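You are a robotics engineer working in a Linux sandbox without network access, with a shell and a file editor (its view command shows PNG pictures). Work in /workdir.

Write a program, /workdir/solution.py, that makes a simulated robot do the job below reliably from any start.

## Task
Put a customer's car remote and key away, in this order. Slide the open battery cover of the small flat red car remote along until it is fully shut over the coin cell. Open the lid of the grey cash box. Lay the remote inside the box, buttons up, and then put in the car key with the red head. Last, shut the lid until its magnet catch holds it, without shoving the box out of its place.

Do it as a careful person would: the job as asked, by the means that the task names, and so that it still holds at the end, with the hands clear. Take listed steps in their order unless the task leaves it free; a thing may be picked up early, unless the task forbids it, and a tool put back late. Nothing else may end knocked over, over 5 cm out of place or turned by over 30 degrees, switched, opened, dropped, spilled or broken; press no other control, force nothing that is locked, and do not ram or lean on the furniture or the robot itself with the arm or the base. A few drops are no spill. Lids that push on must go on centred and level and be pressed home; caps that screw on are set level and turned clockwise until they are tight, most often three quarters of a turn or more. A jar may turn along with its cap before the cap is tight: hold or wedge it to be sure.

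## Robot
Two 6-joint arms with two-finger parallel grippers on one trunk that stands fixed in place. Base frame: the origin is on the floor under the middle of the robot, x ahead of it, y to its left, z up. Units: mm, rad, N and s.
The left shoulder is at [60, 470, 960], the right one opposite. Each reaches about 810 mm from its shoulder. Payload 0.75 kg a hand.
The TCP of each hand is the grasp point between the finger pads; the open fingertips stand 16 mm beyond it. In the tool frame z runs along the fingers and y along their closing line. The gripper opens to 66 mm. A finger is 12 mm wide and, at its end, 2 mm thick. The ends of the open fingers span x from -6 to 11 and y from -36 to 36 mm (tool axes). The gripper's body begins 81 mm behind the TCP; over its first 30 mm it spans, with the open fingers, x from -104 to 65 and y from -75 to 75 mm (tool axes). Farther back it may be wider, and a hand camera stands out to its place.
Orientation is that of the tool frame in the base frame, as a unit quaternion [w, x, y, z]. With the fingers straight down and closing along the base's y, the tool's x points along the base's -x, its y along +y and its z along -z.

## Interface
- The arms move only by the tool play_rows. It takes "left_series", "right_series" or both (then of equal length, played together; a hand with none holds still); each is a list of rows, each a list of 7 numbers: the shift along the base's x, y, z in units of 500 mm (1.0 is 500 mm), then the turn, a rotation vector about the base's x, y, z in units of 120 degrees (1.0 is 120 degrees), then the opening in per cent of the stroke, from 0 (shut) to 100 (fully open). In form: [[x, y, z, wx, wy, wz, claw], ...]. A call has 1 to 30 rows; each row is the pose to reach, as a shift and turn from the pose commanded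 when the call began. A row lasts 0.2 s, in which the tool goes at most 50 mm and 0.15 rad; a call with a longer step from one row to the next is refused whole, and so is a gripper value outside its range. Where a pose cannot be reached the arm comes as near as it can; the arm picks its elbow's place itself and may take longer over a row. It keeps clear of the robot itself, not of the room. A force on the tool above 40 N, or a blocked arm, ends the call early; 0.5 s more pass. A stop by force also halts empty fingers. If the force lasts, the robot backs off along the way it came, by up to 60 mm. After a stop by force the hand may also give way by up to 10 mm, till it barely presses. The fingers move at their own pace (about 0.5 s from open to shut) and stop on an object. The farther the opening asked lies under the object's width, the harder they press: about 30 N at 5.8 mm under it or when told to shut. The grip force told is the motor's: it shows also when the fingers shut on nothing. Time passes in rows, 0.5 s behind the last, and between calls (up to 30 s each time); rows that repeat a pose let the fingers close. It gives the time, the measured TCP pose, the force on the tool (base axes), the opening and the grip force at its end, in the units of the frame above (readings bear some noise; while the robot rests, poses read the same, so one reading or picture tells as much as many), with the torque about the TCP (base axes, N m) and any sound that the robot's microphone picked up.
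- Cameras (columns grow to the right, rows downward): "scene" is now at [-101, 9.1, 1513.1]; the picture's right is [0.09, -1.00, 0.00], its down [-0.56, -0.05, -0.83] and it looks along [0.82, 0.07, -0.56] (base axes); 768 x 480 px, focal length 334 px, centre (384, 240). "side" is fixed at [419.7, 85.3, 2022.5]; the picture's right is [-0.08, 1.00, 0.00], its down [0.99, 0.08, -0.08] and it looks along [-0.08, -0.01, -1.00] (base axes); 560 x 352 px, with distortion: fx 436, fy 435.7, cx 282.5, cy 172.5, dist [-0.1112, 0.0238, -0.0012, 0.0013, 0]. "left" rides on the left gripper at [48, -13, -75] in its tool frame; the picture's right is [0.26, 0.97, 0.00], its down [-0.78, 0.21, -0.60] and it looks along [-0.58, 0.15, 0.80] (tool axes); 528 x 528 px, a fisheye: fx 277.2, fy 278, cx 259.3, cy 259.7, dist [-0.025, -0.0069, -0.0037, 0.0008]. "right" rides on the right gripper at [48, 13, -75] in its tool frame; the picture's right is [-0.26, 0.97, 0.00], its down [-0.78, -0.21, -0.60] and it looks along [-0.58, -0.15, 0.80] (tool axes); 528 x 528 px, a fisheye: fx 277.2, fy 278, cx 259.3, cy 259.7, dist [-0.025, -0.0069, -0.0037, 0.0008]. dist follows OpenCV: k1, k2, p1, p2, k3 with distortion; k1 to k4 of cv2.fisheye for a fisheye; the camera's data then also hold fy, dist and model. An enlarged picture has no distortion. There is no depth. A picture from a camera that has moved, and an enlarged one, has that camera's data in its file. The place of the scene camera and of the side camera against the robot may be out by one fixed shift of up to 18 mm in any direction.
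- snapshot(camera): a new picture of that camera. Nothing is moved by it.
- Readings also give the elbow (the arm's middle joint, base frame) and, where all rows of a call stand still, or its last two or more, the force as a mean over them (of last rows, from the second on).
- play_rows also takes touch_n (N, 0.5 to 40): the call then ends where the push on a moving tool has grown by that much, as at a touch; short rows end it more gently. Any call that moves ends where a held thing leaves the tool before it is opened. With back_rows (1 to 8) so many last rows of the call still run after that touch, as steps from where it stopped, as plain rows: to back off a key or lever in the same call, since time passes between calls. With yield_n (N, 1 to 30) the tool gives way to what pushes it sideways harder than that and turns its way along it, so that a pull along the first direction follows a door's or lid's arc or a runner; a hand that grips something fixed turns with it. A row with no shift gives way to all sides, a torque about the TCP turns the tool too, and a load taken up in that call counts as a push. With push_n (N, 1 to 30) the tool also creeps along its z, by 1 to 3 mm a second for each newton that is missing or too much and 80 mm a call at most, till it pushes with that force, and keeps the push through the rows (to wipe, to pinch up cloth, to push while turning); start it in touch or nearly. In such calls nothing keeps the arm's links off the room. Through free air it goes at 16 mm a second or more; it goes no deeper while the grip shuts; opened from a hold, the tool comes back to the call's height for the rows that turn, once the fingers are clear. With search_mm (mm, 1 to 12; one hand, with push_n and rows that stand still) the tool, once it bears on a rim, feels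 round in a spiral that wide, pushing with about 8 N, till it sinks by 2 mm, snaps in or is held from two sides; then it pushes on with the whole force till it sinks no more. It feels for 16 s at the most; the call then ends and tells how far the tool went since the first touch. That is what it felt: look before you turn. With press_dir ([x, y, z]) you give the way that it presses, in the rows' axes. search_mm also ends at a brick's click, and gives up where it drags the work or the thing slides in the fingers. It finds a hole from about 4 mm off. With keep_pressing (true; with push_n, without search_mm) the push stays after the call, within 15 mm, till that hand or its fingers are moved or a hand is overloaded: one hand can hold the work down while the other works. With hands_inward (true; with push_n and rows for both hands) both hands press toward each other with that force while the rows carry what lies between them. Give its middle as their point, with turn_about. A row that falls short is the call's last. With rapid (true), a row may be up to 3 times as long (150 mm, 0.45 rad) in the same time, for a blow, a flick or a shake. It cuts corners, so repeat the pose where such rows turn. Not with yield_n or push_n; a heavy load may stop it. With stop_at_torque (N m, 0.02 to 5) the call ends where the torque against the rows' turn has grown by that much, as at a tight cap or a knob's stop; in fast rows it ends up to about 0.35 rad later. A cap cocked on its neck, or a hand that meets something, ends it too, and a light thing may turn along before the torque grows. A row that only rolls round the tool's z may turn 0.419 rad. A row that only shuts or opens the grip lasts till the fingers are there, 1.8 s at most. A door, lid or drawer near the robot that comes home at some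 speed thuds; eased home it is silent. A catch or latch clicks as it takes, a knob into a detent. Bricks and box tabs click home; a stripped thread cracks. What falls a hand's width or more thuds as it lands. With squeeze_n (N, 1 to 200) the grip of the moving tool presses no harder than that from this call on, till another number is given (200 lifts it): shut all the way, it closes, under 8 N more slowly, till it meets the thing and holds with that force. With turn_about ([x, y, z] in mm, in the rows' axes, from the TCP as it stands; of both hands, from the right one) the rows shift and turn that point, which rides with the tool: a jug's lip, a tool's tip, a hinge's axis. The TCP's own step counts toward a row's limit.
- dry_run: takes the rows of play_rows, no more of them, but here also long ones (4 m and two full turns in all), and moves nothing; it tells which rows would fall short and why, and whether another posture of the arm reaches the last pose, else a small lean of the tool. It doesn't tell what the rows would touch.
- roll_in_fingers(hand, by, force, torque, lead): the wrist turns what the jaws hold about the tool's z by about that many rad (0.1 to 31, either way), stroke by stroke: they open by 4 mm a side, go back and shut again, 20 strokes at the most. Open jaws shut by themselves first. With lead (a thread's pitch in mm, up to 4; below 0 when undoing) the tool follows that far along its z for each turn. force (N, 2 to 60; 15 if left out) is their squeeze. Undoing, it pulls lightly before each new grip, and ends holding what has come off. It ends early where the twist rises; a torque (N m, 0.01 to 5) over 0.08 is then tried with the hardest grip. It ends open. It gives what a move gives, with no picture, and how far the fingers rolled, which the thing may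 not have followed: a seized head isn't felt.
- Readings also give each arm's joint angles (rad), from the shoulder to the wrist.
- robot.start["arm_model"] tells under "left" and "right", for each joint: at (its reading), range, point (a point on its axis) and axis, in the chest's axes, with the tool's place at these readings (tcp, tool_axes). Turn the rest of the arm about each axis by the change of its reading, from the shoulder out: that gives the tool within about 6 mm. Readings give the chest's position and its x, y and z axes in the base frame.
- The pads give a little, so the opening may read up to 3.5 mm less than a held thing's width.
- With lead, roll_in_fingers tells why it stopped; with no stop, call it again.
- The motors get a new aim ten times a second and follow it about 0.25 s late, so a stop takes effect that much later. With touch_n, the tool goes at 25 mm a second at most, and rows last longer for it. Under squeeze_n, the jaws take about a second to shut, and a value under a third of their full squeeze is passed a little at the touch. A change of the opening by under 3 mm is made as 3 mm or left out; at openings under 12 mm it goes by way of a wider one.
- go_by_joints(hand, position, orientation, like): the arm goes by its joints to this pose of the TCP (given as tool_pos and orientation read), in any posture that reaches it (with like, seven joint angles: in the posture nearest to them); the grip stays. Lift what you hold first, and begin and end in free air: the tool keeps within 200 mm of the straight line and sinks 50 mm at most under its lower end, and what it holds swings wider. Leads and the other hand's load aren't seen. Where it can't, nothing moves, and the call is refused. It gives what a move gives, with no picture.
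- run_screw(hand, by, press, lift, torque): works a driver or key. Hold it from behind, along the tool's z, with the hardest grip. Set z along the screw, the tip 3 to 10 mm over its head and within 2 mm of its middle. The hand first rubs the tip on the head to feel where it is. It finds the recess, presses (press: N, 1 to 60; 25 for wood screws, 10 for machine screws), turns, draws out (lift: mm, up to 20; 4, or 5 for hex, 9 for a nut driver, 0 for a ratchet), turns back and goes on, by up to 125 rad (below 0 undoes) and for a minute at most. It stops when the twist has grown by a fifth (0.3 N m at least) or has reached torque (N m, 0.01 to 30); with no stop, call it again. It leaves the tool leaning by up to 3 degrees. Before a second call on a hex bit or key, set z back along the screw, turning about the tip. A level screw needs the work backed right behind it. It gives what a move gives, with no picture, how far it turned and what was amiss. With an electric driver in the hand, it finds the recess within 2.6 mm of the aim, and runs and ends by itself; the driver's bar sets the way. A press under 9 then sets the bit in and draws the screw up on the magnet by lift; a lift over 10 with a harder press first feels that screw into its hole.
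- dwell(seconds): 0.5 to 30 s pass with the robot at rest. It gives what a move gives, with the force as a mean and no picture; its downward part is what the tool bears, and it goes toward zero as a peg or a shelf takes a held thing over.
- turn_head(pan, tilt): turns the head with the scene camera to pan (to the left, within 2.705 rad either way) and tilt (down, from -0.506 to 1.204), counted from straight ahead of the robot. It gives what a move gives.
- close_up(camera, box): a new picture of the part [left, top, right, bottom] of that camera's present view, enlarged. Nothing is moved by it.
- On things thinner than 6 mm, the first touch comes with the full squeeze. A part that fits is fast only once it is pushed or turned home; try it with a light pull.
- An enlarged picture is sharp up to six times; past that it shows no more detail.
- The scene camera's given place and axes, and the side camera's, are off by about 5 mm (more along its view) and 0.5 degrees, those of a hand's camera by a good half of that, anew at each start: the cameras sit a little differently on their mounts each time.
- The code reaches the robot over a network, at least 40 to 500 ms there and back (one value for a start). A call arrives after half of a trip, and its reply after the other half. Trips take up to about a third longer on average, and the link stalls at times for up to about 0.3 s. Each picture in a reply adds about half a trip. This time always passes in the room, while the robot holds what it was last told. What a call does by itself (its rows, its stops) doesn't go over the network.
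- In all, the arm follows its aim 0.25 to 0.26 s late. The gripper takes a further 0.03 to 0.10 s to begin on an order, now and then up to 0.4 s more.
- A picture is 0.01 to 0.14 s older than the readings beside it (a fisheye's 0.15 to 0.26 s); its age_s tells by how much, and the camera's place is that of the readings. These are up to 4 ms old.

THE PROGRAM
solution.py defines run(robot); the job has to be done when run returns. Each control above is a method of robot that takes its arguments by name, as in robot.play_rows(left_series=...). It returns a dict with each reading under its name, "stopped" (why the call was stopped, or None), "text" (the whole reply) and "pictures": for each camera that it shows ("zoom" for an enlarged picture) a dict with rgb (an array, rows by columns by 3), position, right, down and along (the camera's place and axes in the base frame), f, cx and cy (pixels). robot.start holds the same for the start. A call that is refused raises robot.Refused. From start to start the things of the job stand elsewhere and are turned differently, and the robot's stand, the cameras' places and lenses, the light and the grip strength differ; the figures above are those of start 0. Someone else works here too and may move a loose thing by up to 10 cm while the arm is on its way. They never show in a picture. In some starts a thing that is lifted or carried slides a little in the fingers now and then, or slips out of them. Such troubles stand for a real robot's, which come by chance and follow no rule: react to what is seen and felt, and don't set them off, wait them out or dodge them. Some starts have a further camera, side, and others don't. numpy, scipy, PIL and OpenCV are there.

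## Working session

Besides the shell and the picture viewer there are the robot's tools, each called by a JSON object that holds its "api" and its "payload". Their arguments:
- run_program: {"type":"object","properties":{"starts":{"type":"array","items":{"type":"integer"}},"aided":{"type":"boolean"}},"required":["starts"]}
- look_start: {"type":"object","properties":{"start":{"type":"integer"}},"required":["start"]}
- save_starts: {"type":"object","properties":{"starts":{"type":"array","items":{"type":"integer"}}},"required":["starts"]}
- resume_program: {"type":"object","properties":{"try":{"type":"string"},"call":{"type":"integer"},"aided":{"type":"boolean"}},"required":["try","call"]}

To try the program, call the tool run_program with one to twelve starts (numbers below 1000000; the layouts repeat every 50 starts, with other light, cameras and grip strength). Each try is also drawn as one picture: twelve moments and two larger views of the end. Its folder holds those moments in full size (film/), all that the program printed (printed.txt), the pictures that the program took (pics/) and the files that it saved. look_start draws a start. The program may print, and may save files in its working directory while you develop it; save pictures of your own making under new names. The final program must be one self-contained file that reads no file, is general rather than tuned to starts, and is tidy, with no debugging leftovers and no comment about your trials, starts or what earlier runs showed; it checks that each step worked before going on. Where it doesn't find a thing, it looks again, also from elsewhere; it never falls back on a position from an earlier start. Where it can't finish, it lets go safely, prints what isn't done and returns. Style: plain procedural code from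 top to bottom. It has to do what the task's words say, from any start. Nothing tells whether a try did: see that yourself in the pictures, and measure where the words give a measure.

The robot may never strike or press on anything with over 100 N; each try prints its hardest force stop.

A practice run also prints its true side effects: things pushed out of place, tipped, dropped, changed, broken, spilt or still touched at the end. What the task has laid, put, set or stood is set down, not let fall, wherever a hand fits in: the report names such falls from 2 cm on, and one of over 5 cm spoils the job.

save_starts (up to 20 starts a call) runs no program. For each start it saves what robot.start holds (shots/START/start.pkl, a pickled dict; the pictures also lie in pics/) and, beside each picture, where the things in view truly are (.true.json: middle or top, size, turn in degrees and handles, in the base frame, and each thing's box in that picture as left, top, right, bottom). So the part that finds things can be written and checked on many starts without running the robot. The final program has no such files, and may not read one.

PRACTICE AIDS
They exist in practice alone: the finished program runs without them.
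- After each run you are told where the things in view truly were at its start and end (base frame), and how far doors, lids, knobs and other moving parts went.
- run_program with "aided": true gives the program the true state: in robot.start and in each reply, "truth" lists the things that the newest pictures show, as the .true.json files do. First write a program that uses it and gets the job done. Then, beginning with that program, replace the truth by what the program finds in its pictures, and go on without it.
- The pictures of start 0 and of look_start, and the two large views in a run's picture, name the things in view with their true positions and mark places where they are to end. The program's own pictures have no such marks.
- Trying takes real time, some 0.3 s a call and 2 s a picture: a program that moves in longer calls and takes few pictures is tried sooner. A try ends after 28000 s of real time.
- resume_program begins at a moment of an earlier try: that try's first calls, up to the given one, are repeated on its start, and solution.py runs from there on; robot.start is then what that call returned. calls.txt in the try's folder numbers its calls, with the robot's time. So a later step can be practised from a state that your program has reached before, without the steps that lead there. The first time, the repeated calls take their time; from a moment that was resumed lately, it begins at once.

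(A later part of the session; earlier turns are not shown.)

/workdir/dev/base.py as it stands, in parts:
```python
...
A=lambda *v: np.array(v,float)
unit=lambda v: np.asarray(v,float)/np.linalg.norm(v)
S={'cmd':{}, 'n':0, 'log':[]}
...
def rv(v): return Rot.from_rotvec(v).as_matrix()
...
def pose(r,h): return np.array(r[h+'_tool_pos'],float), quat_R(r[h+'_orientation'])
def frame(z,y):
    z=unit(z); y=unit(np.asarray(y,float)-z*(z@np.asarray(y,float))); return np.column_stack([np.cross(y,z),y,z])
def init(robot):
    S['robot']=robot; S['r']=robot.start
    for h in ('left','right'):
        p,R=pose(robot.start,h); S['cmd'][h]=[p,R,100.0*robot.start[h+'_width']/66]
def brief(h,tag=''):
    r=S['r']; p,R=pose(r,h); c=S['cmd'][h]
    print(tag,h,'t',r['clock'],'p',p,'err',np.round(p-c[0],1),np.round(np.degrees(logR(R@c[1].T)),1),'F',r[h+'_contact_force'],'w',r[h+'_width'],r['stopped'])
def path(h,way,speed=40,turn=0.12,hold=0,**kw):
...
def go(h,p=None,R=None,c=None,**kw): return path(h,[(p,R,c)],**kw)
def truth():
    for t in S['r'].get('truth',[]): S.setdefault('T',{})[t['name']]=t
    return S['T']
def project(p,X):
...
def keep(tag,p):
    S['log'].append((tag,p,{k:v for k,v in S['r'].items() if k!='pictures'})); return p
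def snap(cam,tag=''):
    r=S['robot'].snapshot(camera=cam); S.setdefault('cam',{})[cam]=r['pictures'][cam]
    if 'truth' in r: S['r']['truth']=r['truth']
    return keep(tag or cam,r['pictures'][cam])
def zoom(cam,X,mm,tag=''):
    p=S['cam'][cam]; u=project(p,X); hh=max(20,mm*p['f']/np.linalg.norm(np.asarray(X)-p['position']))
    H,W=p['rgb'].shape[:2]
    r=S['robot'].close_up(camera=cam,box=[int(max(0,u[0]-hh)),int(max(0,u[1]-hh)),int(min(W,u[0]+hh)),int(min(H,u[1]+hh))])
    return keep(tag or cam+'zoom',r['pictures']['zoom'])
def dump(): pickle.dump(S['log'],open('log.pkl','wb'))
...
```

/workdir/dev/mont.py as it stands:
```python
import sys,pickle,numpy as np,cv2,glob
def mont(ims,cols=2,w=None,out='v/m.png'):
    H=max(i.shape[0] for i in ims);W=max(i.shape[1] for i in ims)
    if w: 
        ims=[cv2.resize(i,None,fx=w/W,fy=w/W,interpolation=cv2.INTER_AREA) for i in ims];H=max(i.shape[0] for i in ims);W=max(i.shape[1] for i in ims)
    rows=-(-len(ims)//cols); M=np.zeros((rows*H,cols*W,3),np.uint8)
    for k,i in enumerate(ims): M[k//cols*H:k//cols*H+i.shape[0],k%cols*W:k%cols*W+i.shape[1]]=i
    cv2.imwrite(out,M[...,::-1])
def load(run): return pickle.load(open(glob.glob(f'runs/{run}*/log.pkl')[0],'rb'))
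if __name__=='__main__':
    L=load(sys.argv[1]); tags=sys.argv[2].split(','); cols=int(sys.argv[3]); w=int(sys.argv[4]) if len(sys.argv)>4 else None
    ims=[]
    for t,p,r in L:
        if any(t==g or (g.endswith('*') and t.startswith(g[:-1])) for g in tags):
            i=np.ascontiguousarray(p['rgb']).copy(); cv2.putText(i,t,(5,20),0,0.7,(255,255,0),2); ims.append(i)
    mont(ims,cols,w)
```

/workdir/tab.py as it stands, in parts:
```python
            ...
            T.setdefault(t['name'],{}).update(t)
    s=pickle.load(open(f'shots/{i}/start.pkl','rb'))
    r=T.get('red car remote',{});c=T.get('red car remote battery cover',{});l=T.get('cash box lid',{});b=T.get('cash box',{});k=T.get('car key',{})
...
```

View /workdir/v/m.png

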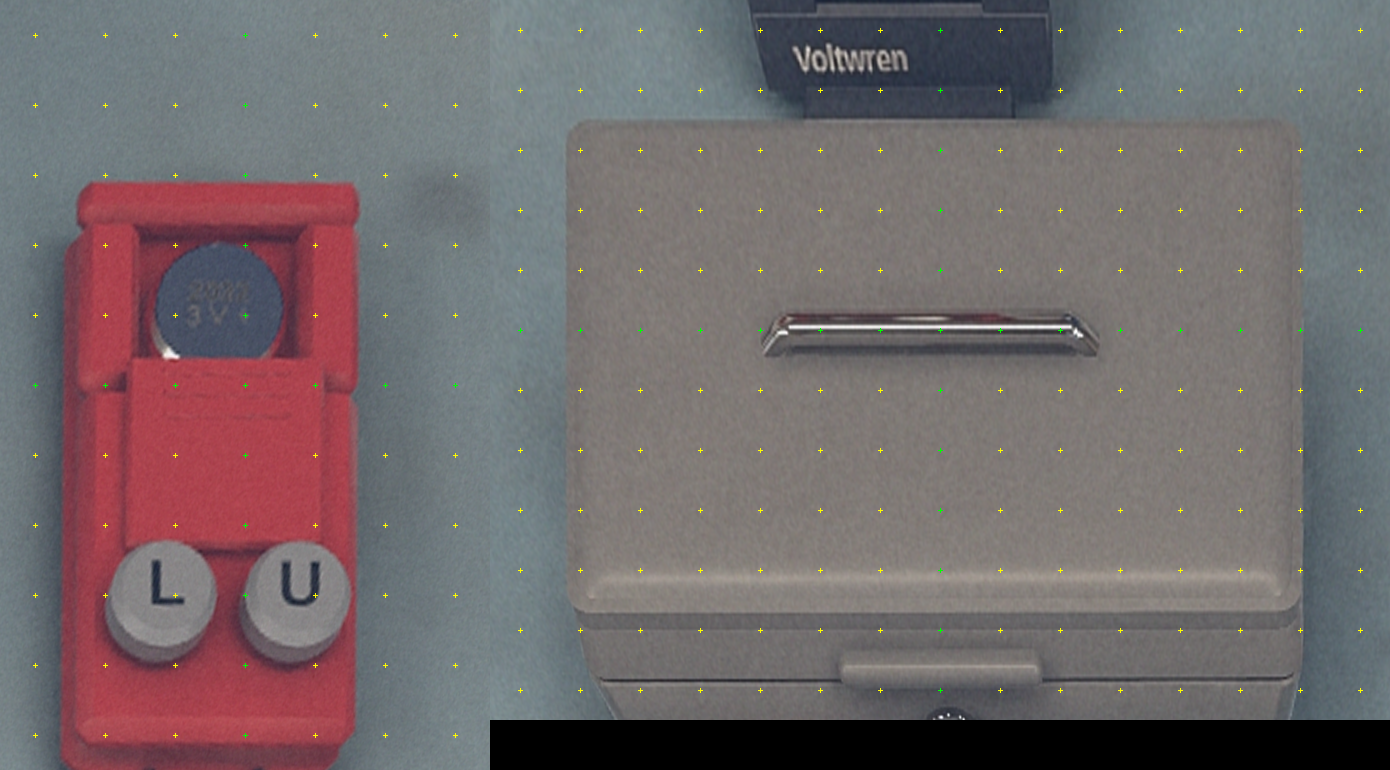

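```bash
cd /workdir; cat > dev/fit.py <<'E'
from scipy.optimize import least_squares
from scipy.ndimage import map_coordinates, gaussian_filter, gaussian_filter1d
Rz=lambda a: rv(A(0,0,a))
def slab(hx,hy,r,z,cx=0.,cy=0.,n=5):
    a=np.linspace(0,np.pi/2,n); q=np.column_stack([hx-r+r*np.cos(a),hy-r+r*np.sin(a)])
    q=np.vstack([q*s for s in ((1,1),(1,-1),(-1,1),(-1,-1))])+[cx,cy]
    return np.column_stack([q,np.full(len(q),float(z))])
def rim(eye,pts,step):
    """samples on the outline of a convex body seen from eye; points and a point a little outside"""
    w=unit(pts.mean(0)-eye); u=unit(np.cross(w,A(0.3,0.9,0.1))); v=np.cross(w,u)
    d=pts-eye; q=np.column_stack([d@u,d@v])/(d@w)[:,None]
    idx=cv2.convexHull((1000*q).astype(np.float32),returnPoints=False)[:,0]
    a=pts[idx]; b=np.roll(a,-1,0); L=np.linalg.norm(np.cross(b-a,w),axis=1)+1e-9; s=np.r_[0,np.cumsum(L)]
    t=np.arange(step/2,s[-1],step); k=np.searchsorted(s,t)-1
    X=a[k]+(b-a)[k]*((t-s[k])/L[k])[:,None]; T=(b-a)[k]/L[k][:,None]
    N=np.cross(T,X-eye); N/=np.linalg.norm(N,axis=1)[:,None]
    N*=np.sign(np.sum(N*(X-pts.mean(0)),1))[:,None]
    return X,T,N
def placed(P,X,pivot):
    """P: x y z yaw rx ry rz. model points as they show in the camera as read"""
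    W=X@Rz(P[3]).T+P[:3]
    return (W-pivot)@rv(P[4:7])+pivot
def find_edges(pic,img,P,pivot,pts,step,reach,sign,valid=None):
    eye=(rv(P[4:7])@(pic['position']-pivot)+pivot-P[:3])@Rz(P[3])
    X,T,N=rim(eye,pts,step)
    u=project(pic,placed(P,X,pivot)); t=project(pic,placed(P,X+0.1*T,pivot))-u; o=project(pic,placed(P,X+0.1*N,pivot))-u
    n=np.column_stack([t[:,1],-t[:,0]]); n/=np.linalg.norm(n,axis=1)[:,None]; k=np.sum(n*o,1); n*=np.sign(k)[:,None]; k=np.abs(k)*10
    m=max(3,int(reach*np.median(k)))+2; s=np.arange(-m,m+1.)
    q=u[:,None]+s[None,:,None]*n[:,None]-0.5
    prof=map_coordinates(img,[q[...,1],q[...,0]],order=1,cval=np.nan)
    g=-sign*np.gradient(prof,axis=1); g[np.isnan(g)]=0
    j=np.argmax((g*np.exp(-0.5*(s/m)**2))[:,1:-1],1)+1; i=np.arange(len(j))
    a,b,c=g[i,j-1],g[i,j],g[i,j+1]
    e=u+(s[j]+np.clip(0.5*(a-c)/np.minimum(a-2*b+c,-1e-9),-1,1))[:,None]*n
    ok=b>0.3*np.percentile(b,80)+1e-6
    if valid is not None: ok&=map_coordinates(valid,[e[:,1]-0.5,e[:,0]-0.5],order=0)>0
    return X[ok],e[ok],n[ok]/k[ok,None],len(X)
def refine(pic,img,parts,P0,sig,pivot,reaches=(6,4,2,1,1),valid=None,start=None):
    P0=np.array(P0,float); sig=np.array(sig,float); P=P0.copy() if start is None else np.array(start,float)
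    for reach in reaches:
        E=[find_edges(pic,img,P,pivot,pts,step,reach,sign,valid) for pts,step,sign in parts]
        X,e,n=(np.vstack([x[i] for x in E]) for i in range(3))
        res=lambda P: np.sum((project(pic,placed(P,X,pivot))-e)*n,1)
        c=0.25*reach
        for it in range(4):
            r=res(P); J=np.column_stack([(res(P+1e-4*d)-r)/1e-4 for d in np.eye(7)])
            w=1/(1+(r/c)**2)/c**2/4
            P=P-np.linalg.solve(J.T@(J*w[:,None])+np.diag(sig**-2),J.T@(w*r)+(P-P0)/sig**2)
    r=res(P)
    return P,np.sum(np.abs(r)<0.6*reach)/sum(x[3] for x in E),(X,e,n,r)
def redness(pic):
    f=pic['rgb'].astype(np.float32); return gaussian_filter(f[...,0]-0.5*(f[...,1]+f[...,2]),1.0)
def remote_parts(g=(20,40,2.0,1.6,13,7.5,9.5,-24,18,0.8)):
    hx,hy,c,cz,h,br,bx,by,bh,bc=g
    body=np.vstack([slab(hx,hy,c,cz,n=2),slab(hx,hy,c,h-cz,n=2),slab(hx-c,hy-c,0,0,n=2),slab(hx-c,hy-c,0,h,n=2)])
    return [(body,1.5,1)]+[(np.vstack([slab(br,br,br,h,s*bx,by,9),slab(br,br,br,bh-bc,s*bx,by,9),slab(br-bc,br-bc,br-bc,bh,s*bx,by,9)]),1.5,-1) for s in (1,-1)]
def draw(pic,P,pivot,dbg,sc=1):
    im=cv2.resize(pic['rgb'],None,fx=sc,fy=sc,interpolation=cv2.INTER_CUBIC); X,e,n,r=dbg
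    for a in project(pic,placed(P,X,pivot)): cv2.circle(im,tuple(int(v) for v in a*sc),1,(0,255,0),-1)
    for a in e: cv2.circle(im,tuple(int(v) for v in a*sc),1,(255,255,0),-1)
    return im
E
cat > dev/t1.py <<'E'
exec(open('dev/base.py').read()); exec(open('dev/fit.py').read())
import sys; sys.path.insert(0,'dev')
from mont import *
def blob(pic,P,pivot):
    # crude start: shift to the red blob nearest to the prediction
    m=(redness(pic)>50).astype(np.uint8); n,lab,st,c=cv2.connectedComponentsWithStats(m)
    k=1+np.argmax(st[1:,4]); h=cv2.convexHull(np.argwhere(lab==k)[:,::-1].astype(np.int32)); M=cv2.moments(h); c=A(M['m10'],M['m01'])/M['m00']
    def f(d):
        Q=P.copy(); Q[:2]+=d; hh=cv2.convexHull(project(pic,placed(Q,remote_parts()[0][0],pivot)).astype(np.float32)); M=cv2.moments(hh); return A(M['m10'],M['m01'])/M['m00']-c
    Q=P.copy(); Q[:2]+=least_squares(f,[0.1,0.1],diff_step=0.1,x_scale=1).x; return Q
ims=[]; D=[]
for t,p,r in load('006')+load('007'):
    if not (t in ('s_rem','lowz','rz','r150','r80','r30') or t[0]=='m'): continue
    pv=A(*r['right_tool_pos']); P0=A(446,-147,880,np.radians(-84),0,0,0)
    sig=[30,30,20,0.001,.1,.1,.1] if t!='s_rem' else [30,30,1e-3,.1,1e-5,1e-5,1e-5]
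    st=blob(p,P0,pv) if t[0]!='m' else P0
    P,q,dbg=refine(p,redness(p),remote_parts(),P0,sig,pv,(8,8,6,4,2,1,1),start=st)
    print(t,pv,P[:3]-P0[:3],np.degrees(P[3:]),round(q,2),np.median(np.abs(dbg[3])).round(2))
    D.append((t,p,pv,P))
    if t in ('s_rem','lowz','rz','r150','r80','m0'): ims.append(draw(p,P,pv,dbg)[:528,:528])
mont(ims,3); pickle.dump(D,open('v/D.pkl','wb'))
E
python3 dev/t1.py
```

```text
r150 [ 445.2 -148.4 1034.1] [ 6.09 -0.71 -0.45] [-84.    -0.35  -1.64   0.63] 0.98 0.11
r80 [ 444.1 -149.   955. ] [5.22 0.45 0.2 ] [-84.     0.02  -1.5    0.74] 0.99 0.09
r30 [ 444.1 -148.7  917.2] [4.63 0.48 1.1 ] [-84.    -0.38  -1.38   0.79] 0.95 0.08
rz [ 444.1 -148.7  917.2] [4.5  0.61 1.39] [-84.    -0.21  -1.33   0.83] 0.93 0.05
s_rem [ 300.5 -469.8 1158.3] [-9.57  2.19 -0.  ] [-84.79   0.    -0.    -0.  ] 0.8 0.22
lowz [ 444.1 -218.5  933.9] [-0.92  2.15  5.8 ] [-84.    -1.21  -0.99   1.08] 0.46 0.17
m0 [ 444.2 -146.7  936. ] [ 4.53 -0.65  0.82] [-84.    -1.25  -1.17   0.73] 0.76 0.1
m1 [ 444.  -146.8  933.6] [4.51 0.09 1.05] [-84.    -0.71  -0.88   0.68] 0.75 0.11
m2 [ 444.1 -146.8  932.3] [4.29 0.02 0.49] [-84.    -0.67  -0.9    0.66] 0.74 0.12
m3 [ 444.  -146.9  930.7] [ 4.57 -0.13  1.12] [-84.    -0.82  -0.77   0.7 ] 0.73 0.11
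m4 [ 443.7 -147.   929.7] [ 4.54 -0.27  0.98] [-84.    -1.32  -1.13   0.72] 0.73 0.1
m5 [ 443.5 -147.3  929.7] [ 4.54 -0.34  1.16] [-84.    -1.38  -1.13   0.76] 0.73 0.09
m6 [ 442.7 -147.9  930.5] [4.59 0.26 1.15] [-84.    -0.54  -1.09   0.69] 0.73 0.11
m7 [ 442.6 -148.2  931.2] [ 4.6  -0.26  0.86] [-84.    -1.08  -1.1    0.71] 0.72 0.11
m8 [ 444.4 -146.8  935.1] [ 4.7 -0.3  1.3] [-84.    -1.24  -0.87   0.76] 0.76 0.1
m9 [ 446.1 -147.9  935.4] [ 4.52 -0.09  0.92] [-84.    -0.66  -1.02   0.71] 0.76 0.1
m10 [ 448.2 -147.9  935. ] [ 4.27 -0.07  0.92] [-84.    -0.61  -1.     0.78] 0.77 0.09
m11 [ 448.3 -147.8  935. ] [ 4.4  -0.2   0.91] [-84.    -0.69  -1.24   0.78] 0.77 0.09
m12 [ 447.4 -148.7  933.2] [ 4.16 -0.11  0.93] [-84.    -0.71  -0.84   0.71] 0.76 0.09
m13 [ 445.1 -148.6  930.2] [4.55 0.03 0.92] [-84.    -0.7   -0.86   0.69] 0.73 0.11
m14 [ 444.2 -147.4  930.5] [ 4.75 -0.13  1.08] [-84.    -1.12  -1.04   0.72] 0.75 0.09
m15 [ 444.2 -146.2  931.2] [ 5.16 -0.23  0.89] [-84.    -1.11  -1.37   0.73] 0.74 0.08
m16 [ 444.2 -146.1  931.3] [ 4.88 -0.38  0.5 ] [-84.    -0.91  -1.29   0.74] 0.74 0.1
m17 [ 443.6 -146.6  930.8] [ 4.75 -0.39  0.62] [-84.    -1.04  -1.35   0.79] 0.74 0.09
m18 [ 441.4 -148.8  953. ] [ 4.63 -0.91  0.98] [-84.    -0.8   -1.21   0.8 ] 0.79 0.1
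m19 [ 442.  -147.8  926.5] [4.57 0.18 0.74] [-84.    -0.7   -0.8    0.63] 0.69 0.13
```

View /workdir/v/m.png

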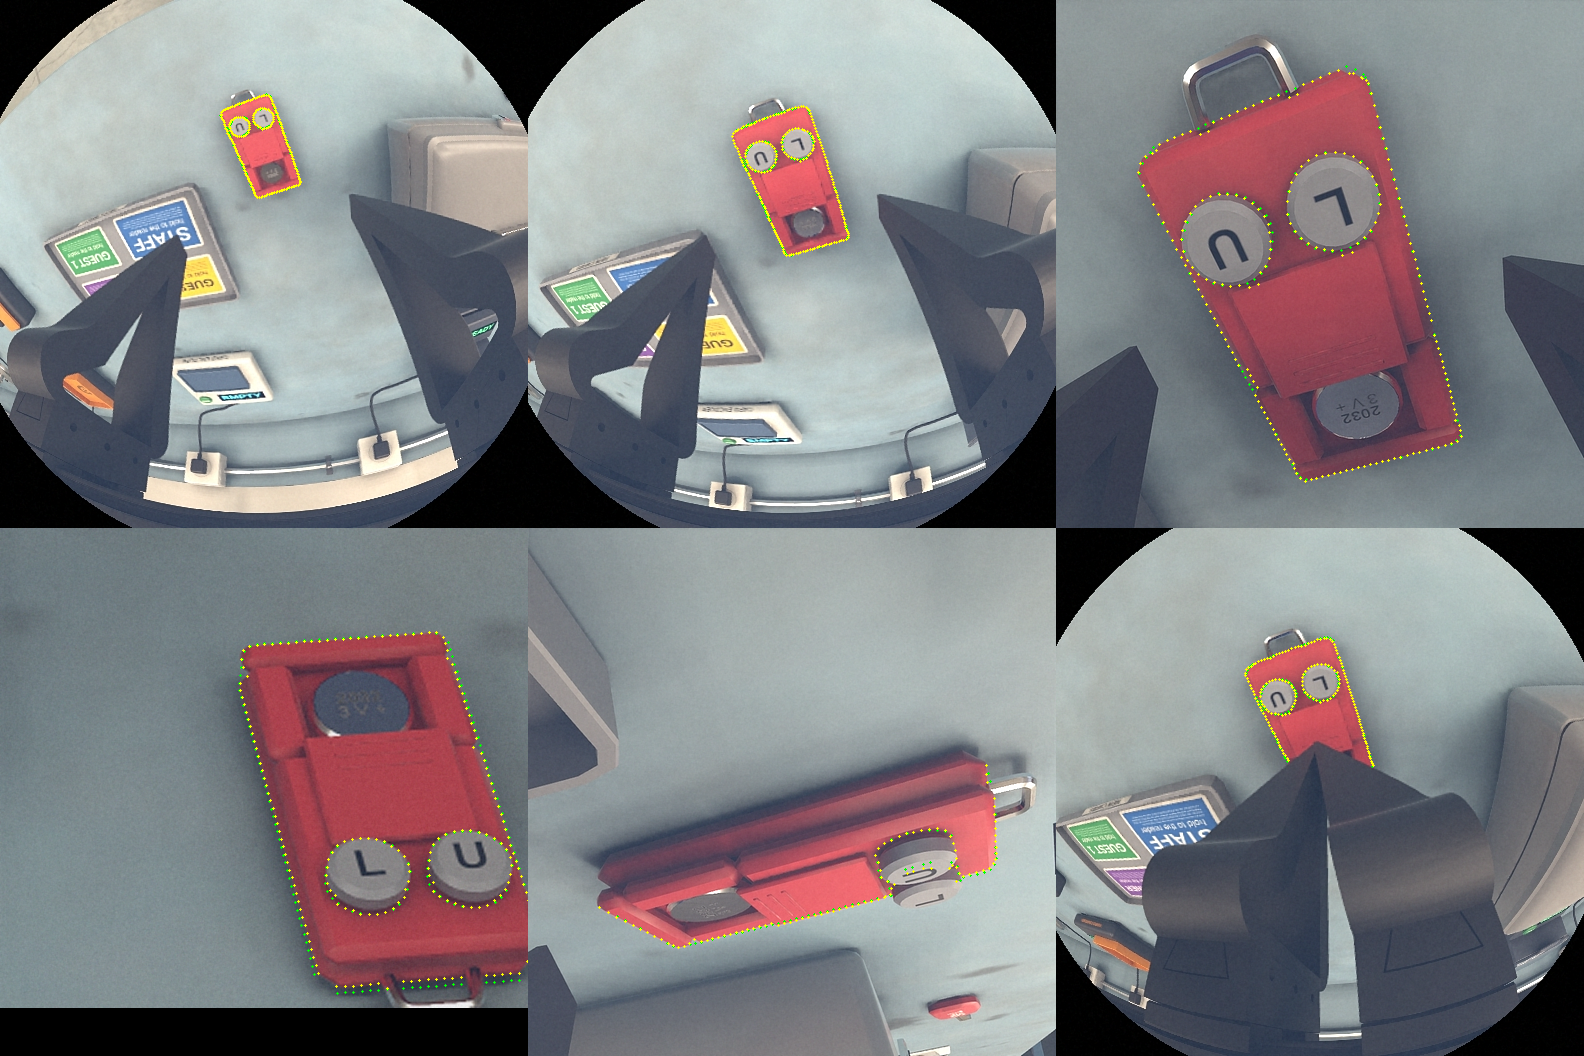

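```bash
cd /workdir; cat > dev/t2.py <<'E'
exec(open('dev/base.py').read()); exec(open('dev/fit.py').read())
import sys; sys.path.insert(0,'dev')
from mont import *
L={t:(p,r) for t,p,r in load('006')}
def intool(p,r,h):
    o,R=pose(r,h); q=dict(p); q['position']=(p['position']-o)@R
    for k in('right','down','along'): q[k]=p[k]@R
    return q
q=intool(*L['rz'],'right'); print({k:v for k,v in q.items() if k!='rgb'})
U=np.array([[448,257],[449,314],[81,347],[102,388]])+.5
X=np.array([[6,33,16],[-6,33,16],[6,-33,16],[-6,-33,16.]])
s=least_squares(lambda d:(project(q,X+d)-U).ravel(),[0,0,0.]); print(s.x,s.fun)
d=s.x
def ray(p,u): return unit(p['along']+(u[0]-p['cx'])/p['f']*p['right']+(u[1]-p['cy'])/p['f']*p['down'])
c=q['position']-d
for u,y in (((528,478),33),((89,528),-33)):
    w=ray(q,u); print(c+w*(y-c[1])/w[1])
a=cv2.resize(L['rz'][0]['rgb'][220:420,400:528],None,fx=4,fy=4,interpolation=cv2.INTER_CUBIC)
b=cv2.resize(L['rz'][0]['rgb'][320:520,0:128],None,fx=4,fy=4,interpolation=cv2.INTER_CUBIC)
im=(255*(np.hstack([b,a])/255.)**0.6).astype(np.uint8)
cv2.imwrite('v/m.png',im[...,::-1])
E
python3 dev/t2.py
```

```text
{'position': array([ 48.85,  13.3 , -74.05]), 'right': array([-0.26,  0.97, -0.  ]), 'down': array([-0.78, -0.21, -0.6 ]), 'along': array([-0.58, -0.15,  0.8 ]), 'f': 565.8, 'cx': 251.8, 'cy': 397.8, 'age_s': 0.209}
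[-0.98  1.95 -0.75] [-2.19 -2.86  0.83  2.37 -1.87 -4.48  3.68  5.54]
[-10.99  33.   -19.48]
[-13.18 -33.   -11.65]
```

View /workdir/v/m.png

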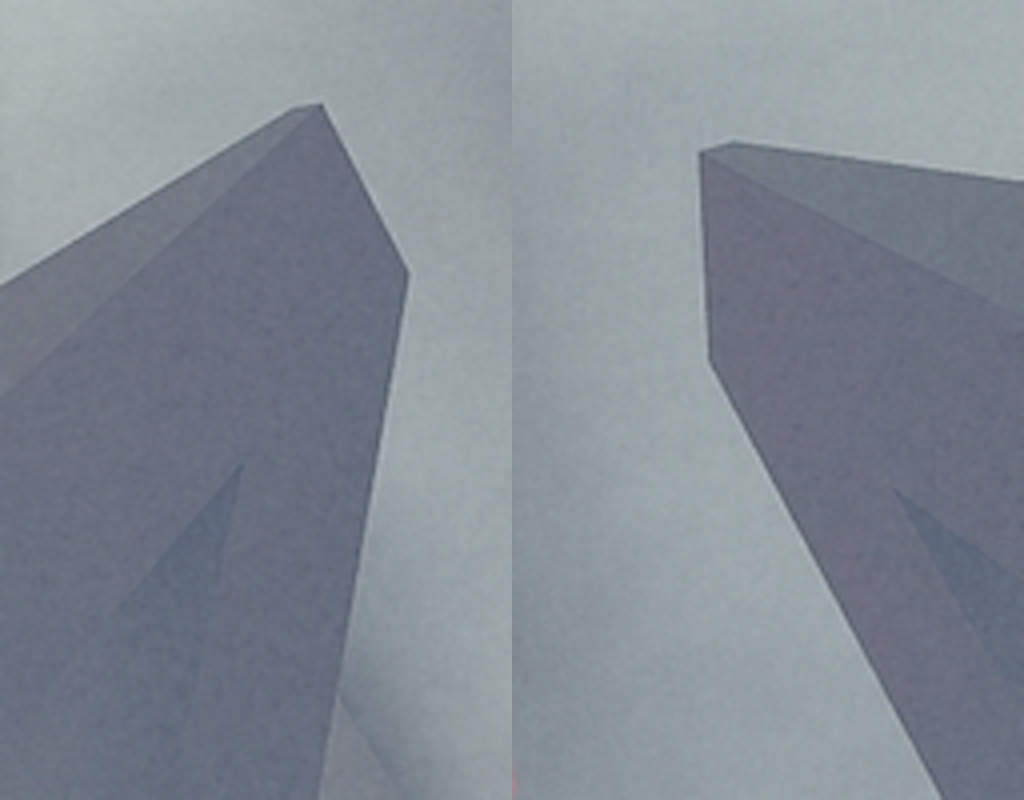

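```bash
cd /workdir; cat > dev/t3.py <<'E'
exec(open('dev/base.py').read()); exec(open('dev/fit.py').read())
import sys; sys.path.insert(0,'dev')
from mont import *
def intool(p,r,h):
    o,R=pose(r,h); q=dict(p); q['position']=(p['position']-o)@R
    for k in('right','down','along'): q[k]=p[k]@R
    return q
def segs(g,half=33):
    xa,xb,th,xb2,yi2,xa2,yo2=g; out=[]
    for s in (1,-1):
        a=A(xa,s*half,16);b=A(xb,s*half,16);c=A(xa,s*(half+th),16);b2=A(xb2,s*(half+yi2),-9);c2=A(xa2,s*(half+yo2),1)
        for p,q,n in ((b2,b,16),(b,a,10),(a,c,2),(c,c2,14)):
            t=(np.arange(n)+.5)[:,None]/n; out.append(np.column_stack([p+(q-p)*t,np.tile(unit(q-p),(n,1)),np.full(n,s)]))
    return np.vstack(out)
def edges(q,img,g,d,reach):
    Sg=segs(g); u=project(q,Sg[:,:3]+d); t=project(q,Sg[:,:3]+d+.1*Sg[:,3:6])-u
    n=np.column_stack([t[:,1],-t[:,0]])*Sg[:,6:]; n/=np.linalg.norm(n,axis=1)[:,None]
    s=np.arange(-reach,reach+1.); P=u[:,None]+s[None,:,None]*n[:,None]-.5
    pr=map_coordinates(img,[P[...,1],P[...,0]],order=1); G=np.gradient(pr,axis=1)
    j=np.argmax(G[:,1:-1],1)+1;i=np.arange(len(j));a,b,c=G[i,j-1],G[i,j],G[i,j+1]
    return u+(s[j]+np.clip(.5*(a-c)/np.minimum(a-2*b+c,-1e-9),-1,1))[:,None]*n,n,b>6
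g=A(5,-5,2,-10,1,12,8.)
Q=[]
for i in range(50):
    s=pickle.load(open(f'shots/{i}/start.pkl','rb'))
    for h in('left','right'):
        q=intool(s['pictures'][h],s,h); Q.append([q,gaussian_filter(q['rgb'].astype(np.float32).mean(2),.7),A(0,0,0),h])
print(np.mean([q[0]['position'] for q in Q[1::2]],0),np.std([q[0]['position'] for q in Q[1::2]],0))
for reach in (30,20,12,6,4,3,3):
    E=[]
    for k in Q:
        for it in range(2):
            e,n,ok=edges(k[0],k[1],g,k[2],reach)
            k[2]=least_squares(lambda d:np.r_[np.sum((project(k[0],segs(g)[:,:3]+d)-e)*n,1)*ok,d*0.05],k[2],loss='cauchy',f_scale=reach/5).x
        E.append((e,n,ok))
    D=np.array([k[2] for k in Q]); 
    def f(x):
        Sg=segs(x[:7]); return np.concatenate([np.sum((project(k[0],Sg[:,:3]+k[2]+x[7:])-e)*n,1)*ok for k,(e,n,ok) in zip(Q,E)]+[(x[:7]-A(5,-5,2,-10,1,12,8.))*.2,[(x[0]+x[1])*30]])
    s=least_squares(f,np.r_[g,0,0,0],loss='cauchy',f_scale=reach/5); g=s.x[:7]
    for k in Q:k[2]=k[2]+s.x[7:]
    print(reach,g,np.median(np.abs(s.fun)),'L',D[0::2].mean(0),D[0::2].std(0),'R',D[1::2].mean(0),D[1::2].std(0))
ims=[]
for k in Q[:6]:
    im=cv2.resize(k[0]['rgb'],None,fx=2,fy=2)
    for a in project(k[0],segs(g)[:,:3]+k[2]): cv2.circle(im,tuple(int(v) for v in a*2),1,(0,255,0),-1)
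    ims.append(im[300:660,250:830])
mont(ims,2)
E
python3 dev/t3.py
```

```text
[ 48.21  12.71 -73.67] [0.79 0.61 0.65]
30 [  5.09  -5.09   1.87 -12.97   1.81   7.96   9.4 ] 0.3541108874807393 L [ 2.58 -0.45 -0.07] [2.71 1.71 3.08] R [ 1.   -0.12  1.22] [2.42 1.9  2.89]
20 [  5.    -5.     1.61 -13.64   2.2    7.83   8.77] 0.20468372086282913 L [ 3.81 -0.33  0.9 ] [2.77 1.73 3.18] R [ 2.35 -0.26  1.98] [2.46 1.92 3.02]
12 [  4.99  -4.99   1.61 -13.72   2.31   7.75   8.99] 0.15202809145143947 L [ 3.92 -0.29  1.16] [2.77 1.74 3.19] R [ 2.52 -0.31  2.12] [2.46 1.92 3.05]
6 [  4.98  -4.98   1.63 -13.7    2.34   7.7    9.16] 0.13853326687065298 L [ 3.9  -0.28  1.22] [2.77 1.74 3.2 ] R [ 2.53 -0.34  2.13] [2.46 1.92 3.07]
4 [  4.98  -4.98   1.64 -13.71   2.36   7.67   9.27] 0.13526450840438198 L [ 3.88 -0.27  1.26] [2.77 1.74 3.2 ] R [ 2.52 -0.35  2.15] [2.46 1.93 3.07]
3 [  4.98  -4.98   1.65 -13.74   2.37   7.64   9.34] 0.13291329037429772 L [ 3.88 -0.27  1.27] [2.78 1.74 3.19] R [ 2.52 -0.35  2.16] [2.46 1.93 3.07]
3 [  4.98  -4.98   1.66 -13.76   2.38   7.64   9.37] 0.13201942855795384 L [ 3.88 -0.27  1.27] [2.78 1.74 3.19] R [ 2.51 -0.35  2.16] [2.47 1.93 3.07]
```

View /workdir/v/m.png

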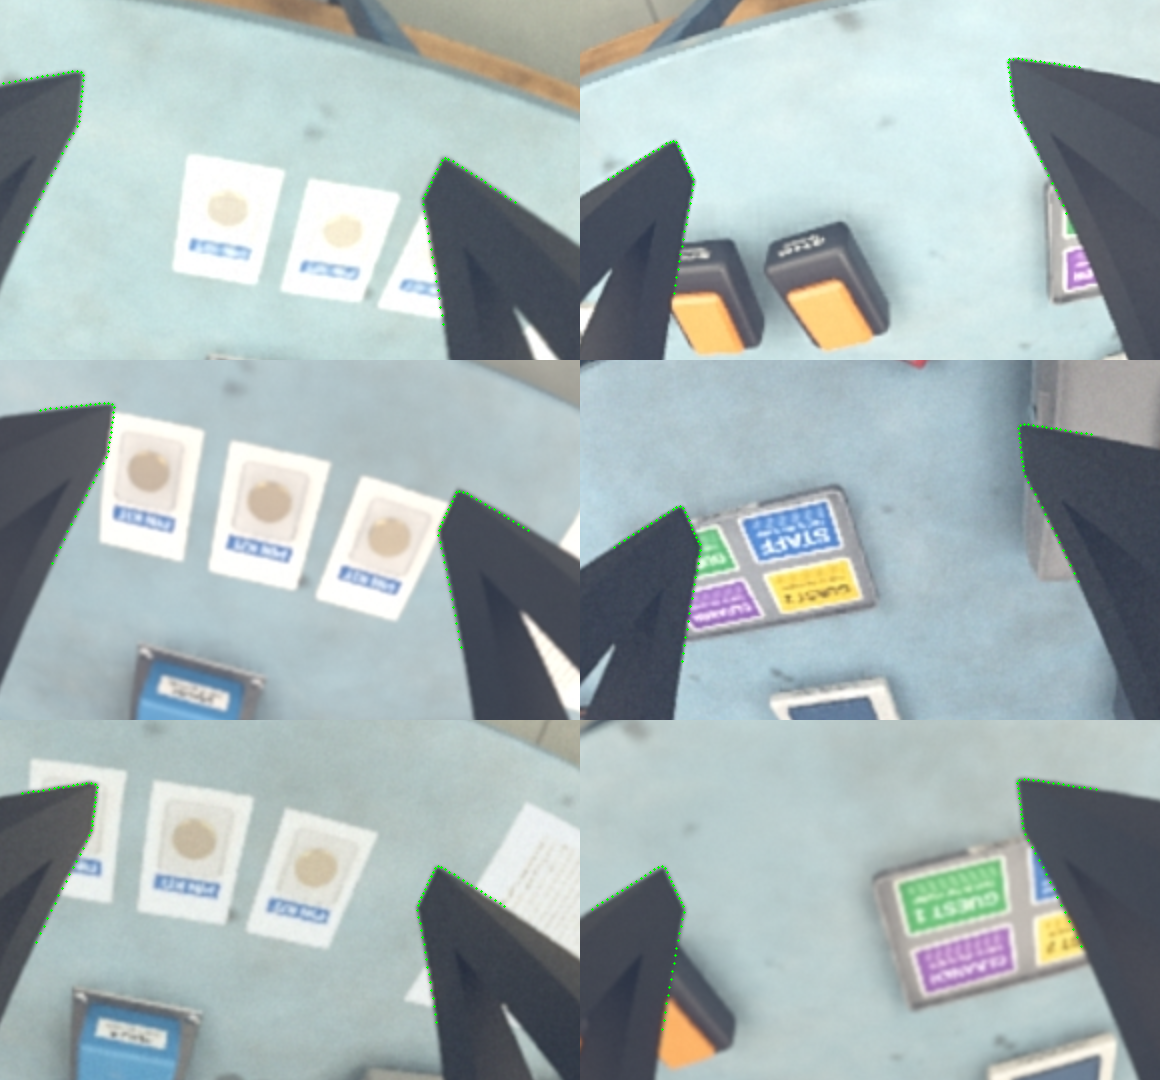

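```bash
cd /workdir; cat > dev/hand.py <<'E'
def in_tool(p,r,h):
    o,R=pose(r,h); q=dict(p); q['position']=(p['position']-o)@R
    for k in('right','down','along'): q[k]=p[k]@R
    return q
def finger_edges():
    out=[]
    for s in (1,-1):
        a=A(5,s*33,0);b=A(-5,s*33,0);c=A(5,s*34.66,0);b2=A(-13.76,s*35.38,-25);c2=A(7.64,s*42.37,-15)
        for p,q,n in ((b2,b,16),(b,a,10),(a,c,2),(c,c2,14)):
            t=(np.arange(n)+.5)[:,None]/n; out.append(np.column_stack([p+(q-p)*t,np.tile(unit(q-p),(n,1)),np.full(n,s)]))
    return np.vstack(out)
def find_tips(p,r,h):
    q=in_tool(p,r,h); img=gaussian_filter(p['rgb'].astype(np.float32).mean(2),.7); Sg=finger_edges(); d=A(3,0,17.5)
    for reach in (30,30,20,12,6,4,3):
        u=project(q,Sg[:,:3]+d); t=project(q,Sg[:,:3]+d+.1*Sg[:,3:6])-u
        n=np.column_stack([t[:,1],-t[:,0]])*Sg[:,6:]; n/=np.linalg.norm(n,axis=1)[:,None]
        s=np.arange(-reach,reach+1.); P=u[:,None]+s[None,:,None]*n[:,None]-.5
        G=np.gradient(map_coordinates(img,[P[...,1],P[...,0]],order=1),axis=1)
        j=np.argmax(G[:,1:-1],1)+1;i=np.arange(len(j));a,b,c=G[i,j-1],G[i,j],G[i,j+1]
        e=u+(s[j]+np.clip(.5*(a-c)/np.minimum(a-2*b+c,-1e-9),-1,1))[:,None]*n; ok=b>6
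        f=least_squares(lambda d:np.sum((project(q,Sg[:,:3]+d)-e)*n,1)*ok,d,loss='cauchy',f_scale=reach/5); d=f.x
    S.setdefault('tip',{})[h]=d; print('tips',h,d,np.mean(ok&(np.abs(f.fun)<.6)))
def tip(h):
    p,R=pose(S['r'],h); return p+R@S['tip'][h]
def settle(h,target,R=None,tol=0.8,axes=(1,1,1),n=4):
    for i in range(n):
        e=(target-tip(h))*axes
        if np.linalg.norm(e)<tol: break
        go(h,S['cmd'][h][0]+e,hold=2,speed=15)
    print('settled',i,target-tip(h))
def tip_go(h,t,R=None,c=None,**kw):
    R=S['cmd'][h][1] if R is None else R
    return go(h,t-R@S['tip'][h],R,c,**kw)
def see_remote(h,P,tag,reaches=(10,8,6,4,2,1,1)):
    p=snap(h,tag); pv=tip(h)
    P0=np.r_[P[:4],0,0,0]
    Q,q,dbg=refine(p,redness(p),remote_parts(),P0,[30,30,20,0.01,.1,.1,.1],pv,reaches,start=P)
    loc=(pv-Q[:3])@Rz(Q[3])
    print(tag,'remote',Q[:3],np.degrees(Q[3:]),round(q,2),'tip in remote',loc); return Q
def tr(*names):
    T=truth()
    for n in names:
        t=T.get(n,{}); print('   true',n,t.get('centre'),t.get('now'),t.get('yaw'))
E
cat > dev/e3.py <<'E'
def run(robot):
    init(robot); T=truth(); h='right'
    find_tips(robot.start['pictures'][h],robot.start,h)
    t=T['red car remote']; P=A(*t['centre'][:2],880,np.radians(t['yaw']),0,0,0); ey=Rz(P[3])[:,1]
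    R=frame((0,0,-1),(0,1,0))
    tip_go(h,P[:3]+A(0,0,140),R); tip_go(h,P[:3]+A(0,0,60),hold=3)
    P=see_remote(h,P,'a'); find_tips(S['cam'][h],S['r'],h)
    ey=Rz(P[3])[:,1]
    t=P[:3]+ey*0+A(0,0,24)
    tip_go(h,t,c=0,hold=3,speed=12); settle(h,t,axes=(1,1,0)); P=see_remote(h,P,'b',(3,2,1,1)); brief(h)
    go(h,hold=6,push_n=6); brief(h,'push'); print(S['r']['text'][-400:]); S['cmd'][h][0]=pose(S['r'],h)[0]
    P=see_remote(h,P,'c',(3,2,1,1))
    for i in range(4):
        go(h,S['cmd'][h][0]+ey*8,speed=2,push_n=6); brief(h,'slide'); S['cmd'][h][0]=pose(S['r'],h)[0]
        P=see_remote(h,P,'d%d'%i,(8,4,2,1,1)); tr('red car remote','red car remote battery cover')
    go(h,S['cmd'][h][0]+A(0,0,60),speed=10); go(h,c=100,hold=3); brief(h,'up')
    P=see_remote(h,P,'e');tr('red car remote','red car remote battery cover')
    zoom(h,P[:3],50,'ez')
    dump()
E
cat dev/base.py dev/fit.py dev/hand.py dev/e3.py > solution.py
```

```text
(no output)
```

{"api": "run_program", "payload": {"starts": [6], "aided": true}}

```text
start 6: the program ran to its end; ended at 21 s after 21 calls; force stops 0; side effects: none; picture: runs/008_start6/film.png
truly, at the start (base frame, mm): red car remote battery cover middle [445.0, -147.0, 894.0], slid to 24.0 (shut 0.0, open 24.0); cash box lid middle [518.0, 80.0, 956.0], turned to -0.0 degrees (shut 0.0, open 105.0); red car remote middle [446.0, -147.0, 886.0], turned -84.0 degrees; car key middle [399.0, 161.0, 883.0], turned 99.0 degrees; blister pack middle [451.0, 429.0, 884.0], turned -88.0 degrees; blister pack middle [450.0, 519.0, 884.0], turned -87.0 degrees; blister pack middle [451.0, 609.0, 884.0], turned -91.0 degrees; access card middle [497.0, -372.0, 883.0], turned -91.0 degrees; battery pack middle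 [520.0, -620.0, 906.0], turned -82.0 degrees; card tray middle [530.0, -320.0, 886.0], turned -90.0 degrees; access card middle [563.0, -372.0, 883.0], turned -89.0 degrees; access card middle [497.0, -268.0, 883.0], turned -91.0 degrees; battery pack middle [510.0, -730.0, 906.0], turned -95.0 degrees; red car remote unlock button middle [423.0, -159.0, 896.0], slid to -0.0 (shut 0.0, open 2.0); access card middle [563.0, -268.0, 883.0], turned -90.0 degrees; red car remote lock button middle [421.0, -140.0, 896.0], slid to -0.0 (shut 0.0, open 2.0)
truly, at the end (base frame, mm): red car remote battery cover middle [475.0, -143.0, 894.0], slid to 4.0 (shut 0.0, open 24.0); cash box lid middle [518.0, 80.0, 956.0], turned to -0.0 degrees (shut 0.0, open 105.0); red car remote middle [457.0, -145.0, 886.0], turned -84.0 degrees; car key middle [399.0, 161.0, 883.0], turned 99.0 degrees; coin cell middle [479.0, -143.0, 890.0], turned -84.0 degrees; red car remote unlock button middle [434.0, -157.0, 896.0], slid to -0.0 (shut 0.0, open 2.0); red car remote lock button middle [432.0, -138.0, 896.0], slid to -0.0 (shut 0.0, open 2.0); access card middle [497.0, -268.0, 883.0], turned -91.0 degrees; access card middle [563.0, -268.0, 883.0], turned -90.0 degrees; card tray middle [530.0, -320.0, 886.0], turned -90.0 degrees; electronics bench cards drawer middle [426.0, -100.0, 758.0], slid to 0.0 (shut 0.0, open 330.0); cash box middle [520.0, 80.0, 906.0], turned -90.0 degrees; access card middle [497.0, -372.0, 883.0], turned -91.0 degrees; access card middle [563.0, -372.0, 883.0], turned -89.0 degrees; blister pack middle [451.0, 429.0, 884.0], turned -88.0 degrees; blister pack middle [450.0, 519.0, 884.0], turned -87.0 degrees
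truly, parts that move: red car remote battery cover slides from 0 (shut) to 24 (open) mm: 24 at the start, 3.1 to 24 on the way, 4 at the end; cash box lid turns from 0 (shut) to 105 (open) degrees: -0 at the start, -0 to -0 on the way, -0 at the end; red car remote unlock button slides from 0 (shut) to 2 (open) mm: -0 at the start, -0 to -0 on the way, -0 at the end; red car remote lock button slides from 0 (shut) to 2 (open) mm: -0 at the start, -0 to -0 on the way, -0 at the end; electronics bench cards drawer slides from 0 (shut) to 330 (open) mm: 0 at the start, 0 to 0 on the way, 0 at the end
] 0.72 tip in remote [ 0.53  0.63 21.73]
 right t 8.4 p [ 450.5 -148.7  918.1] err [-3.5 -1.7 -1.8] [-0.5 -0.1  0.2] F [-16.7, -13.3, -2.2] w 0.0 None
push right t 10.5 p [ 455.1 -147.6  911.4] err [ 1.1 -0.6 -8.5] [ 0.2 -0.9  0.2] F [10.8, 7.7, 14.7] w 0.0 None
 9.12]
right_wrist_torque: [-0.19, 0.21, 0.01]
right_width: 0.0
right_grip_force: 17.8
right_joint angles: [0.688, 0.583, 0.0, 1.211, -0.007, 1.333, 0.684]
right_elbow: [225.7, -334.2, 1178.0]
right joints allow a turn about the tool's z of: [2.269, -3.665]
chest position: [-0.1, 0.3, 960.0]
chest axes: [[1.0, 0.0, 0.0002], [0.0, 1.0, -0.0001], [-0.0002, 0.0001, 1.0]]
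head pan, tilt: [0.227, 0.81]
c remote [ 450.13 -146.52  880.98] [-84.02  -0.6   -1.1    0.75] 0.76 tip in remote [-0.07  5.78 15.21]
slide right t 12.0 p [ 460.9 -147.   911.5] err [-2.2 -0.2  0.1] [ 0.3 -1.   0.2] F [-14.0, -11.6, 5.3] w 0.0 None
d0 remote [ 450.5  -146.7   880.75] [-84.03  -0.64  -1.65   0.78] 0.78 tip in remote [-0.31 11.29 15.55]
   true red car remote [446.0, -147.0, 886.0] None -84.0
   true red car remote battery cover [453.0, -146.0, 894.0] 15.3 None
slide right t 13.4 p [ 471.1 -146.2  911.7] err [ 2.2 -0.   0.2] [ 0.7 -1.6  0.2] F [-13.3, -10.7, 11.0] w 0.0 None
d1 remote [ 450.73 -146.69  880.91] [-84.04  -0.88  -1.32   0.87] 0.84 tip in remote [-0.13 21.44 15.61]
   true red car remote [446.0, -147.0, 886.0] None -84.0
   true red car remote battery cover [464.0, -145.0, 894.0] 4.6 None
slide right t 14.9 p [ 476.  -143.3  911.3] err [-3.1  2.1 -0.4] [ 0.5 -1.4  0.3] F [-16.1, -11.7, 10.1] w 0.0 None
d2 remote [ 453.51 -144.32  881.14] [-84.05  -0.74  -1.31   0.73] 0.85 tip in remote [-0.39 23.54 14.96]
   true red car remote [449.0, -145.0, 886.0] None -84.0
   true red car remote battery cover [469.0, -143.0, 894.0] 3.2 None
slide right t 16.4 p [ 483.5 -141.1  911.5] err [-0.5  1.4  0.2] [ 0.8 -1.5  0.3] F [-17.6, -11.2, 11.2] w 0.0 None
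d3 remote [ 460.86 -141.96  880.95] [-84.05  -0.7   -1.31   0.62] 0.85 tip in remote [-0.3  23.72 15.36]
   true red car remote [457.0, -142.0, 886.0] None -84.0
   true red car remote battery cover [476.0, -140.0, 894.0] 3.1 None
up right t 20.6 p [ 483.5 -145.4  947.7] err [  0.   -4.3 -23.8] [-0.8  0.5  0.1] F [-6.0, -5.5, -2.5] w 65.6 None
e remote [ 461.58 -145.4   880.34] [-84.06  -0.75  -1.79   0.77] 1.0 tip in remote [ 0.84 22.36 52.11]
   true red car remote [457.0, -145.0, 886.0] None -84.0
   true red car remote battery cover [475.0, -143.0, 894.0] 4.0 None
```

```bash
cd /workdir; d=$(ls -d runs/*|tail -1); head -c 1800 $d/printed.txt; python3 dev/mont.py $(basename $d) 'b,c,d1,d3,e,ez' 3 440
```

```text
tips right [-0.43  1.55 15.05] 0.9642857142857143
a remote [ 450.84 -147.02  880.64] [-84.01  -0.31  -1.71   0.79] 0.97 tip in remote [-0.28 -5.98 56.99]
tips right [-0.53  1.68 15.23] 0.9523809523809523
settled 2 [-0.21  0.12  1.78]
b remote [ 450.37 -146.67  881.13] [-84.01  -0.91  -1.21   0.68] 0.72 tip in remote [ 0.53  0.63 21.73]
 right t 8.4 p [ 450.5 -148.7  918.1] err [-3.5 -1.7 -1.8] [-0.5 -0.1  0.2] F [-16.7, -13.3, -2.2] w 0.0 None
push right t 10.5 p [ 455.1 -147.6  911.4] err [ 1.1 -0.6 -8.5] [ 0.2 -0.9  0.2] F [10.8, 7.7, 14.7] w 0.0 None
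 9.12]
right_wrist_torque: [-0.19, 0.21, 0.01]
right_width: 0.0
right_grip_force: 17.8
right_joint angles: [0.688, 0.583, 0.0, 1.211, -0.007, 1.333, 0.684]
right_elbow: [225.7, -334.2, 1178.0]
right joints allow a turn about the tool's z of: [2.269, -3.665]
chest position: [-0.1, 0.3, 960.0]
chest axes: [[1.0, 0.0, 0.0002], [0.0, 1.0, -0.0001], [-0.0002, 0.0001, 1.0]]
head pan, tilt: [0.227, 0.81]
c remote [ 450.13 -146.52  880.98] [-84.02  -0.6   -1.1    0.75] 0.76 tip in remote [-0.07  5.78 15.21]
slide right t 12.0 p [ 460.9 -147.   911.5] err [-2.2 -0.2  0.1] [ 0.3 -1.   0.2] F [-14.0, -11.6, 5.3] w 0.0 None
d0 remote [ 450.5  -146.7   880.75] [-84.03  -0.64  -1.65   0.78] 0.78 tip in remote [-0.31 11.29 15.55]
   true red car remote [446.0, -147.0, 886.0] None -84.0
   true red car remote battery cover [453.0, -146.0, 894.0] 15.3 None
slide right t 13.4 p [ 471.1 -146.2  911.7] err [ 2.2 -0.   0.2] [ 0.7 -1.6  0.2] F [-13.3, -10.7, 11.0] w 0.0 None
d1 remote [ 450.73 -146.69  880.91] [-84.04  -0.88  -1.32   0.87] 0.84 tip in remote [-0.13 21.44 15.61]
   true red car remote [446.0, -147.0, 886.0] None -84.0
   true red car remote battery cover [464.0, -145.0, 894.0] 4.6 None
slide right t 14.9 p [ 476.  -143.3  911.
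```

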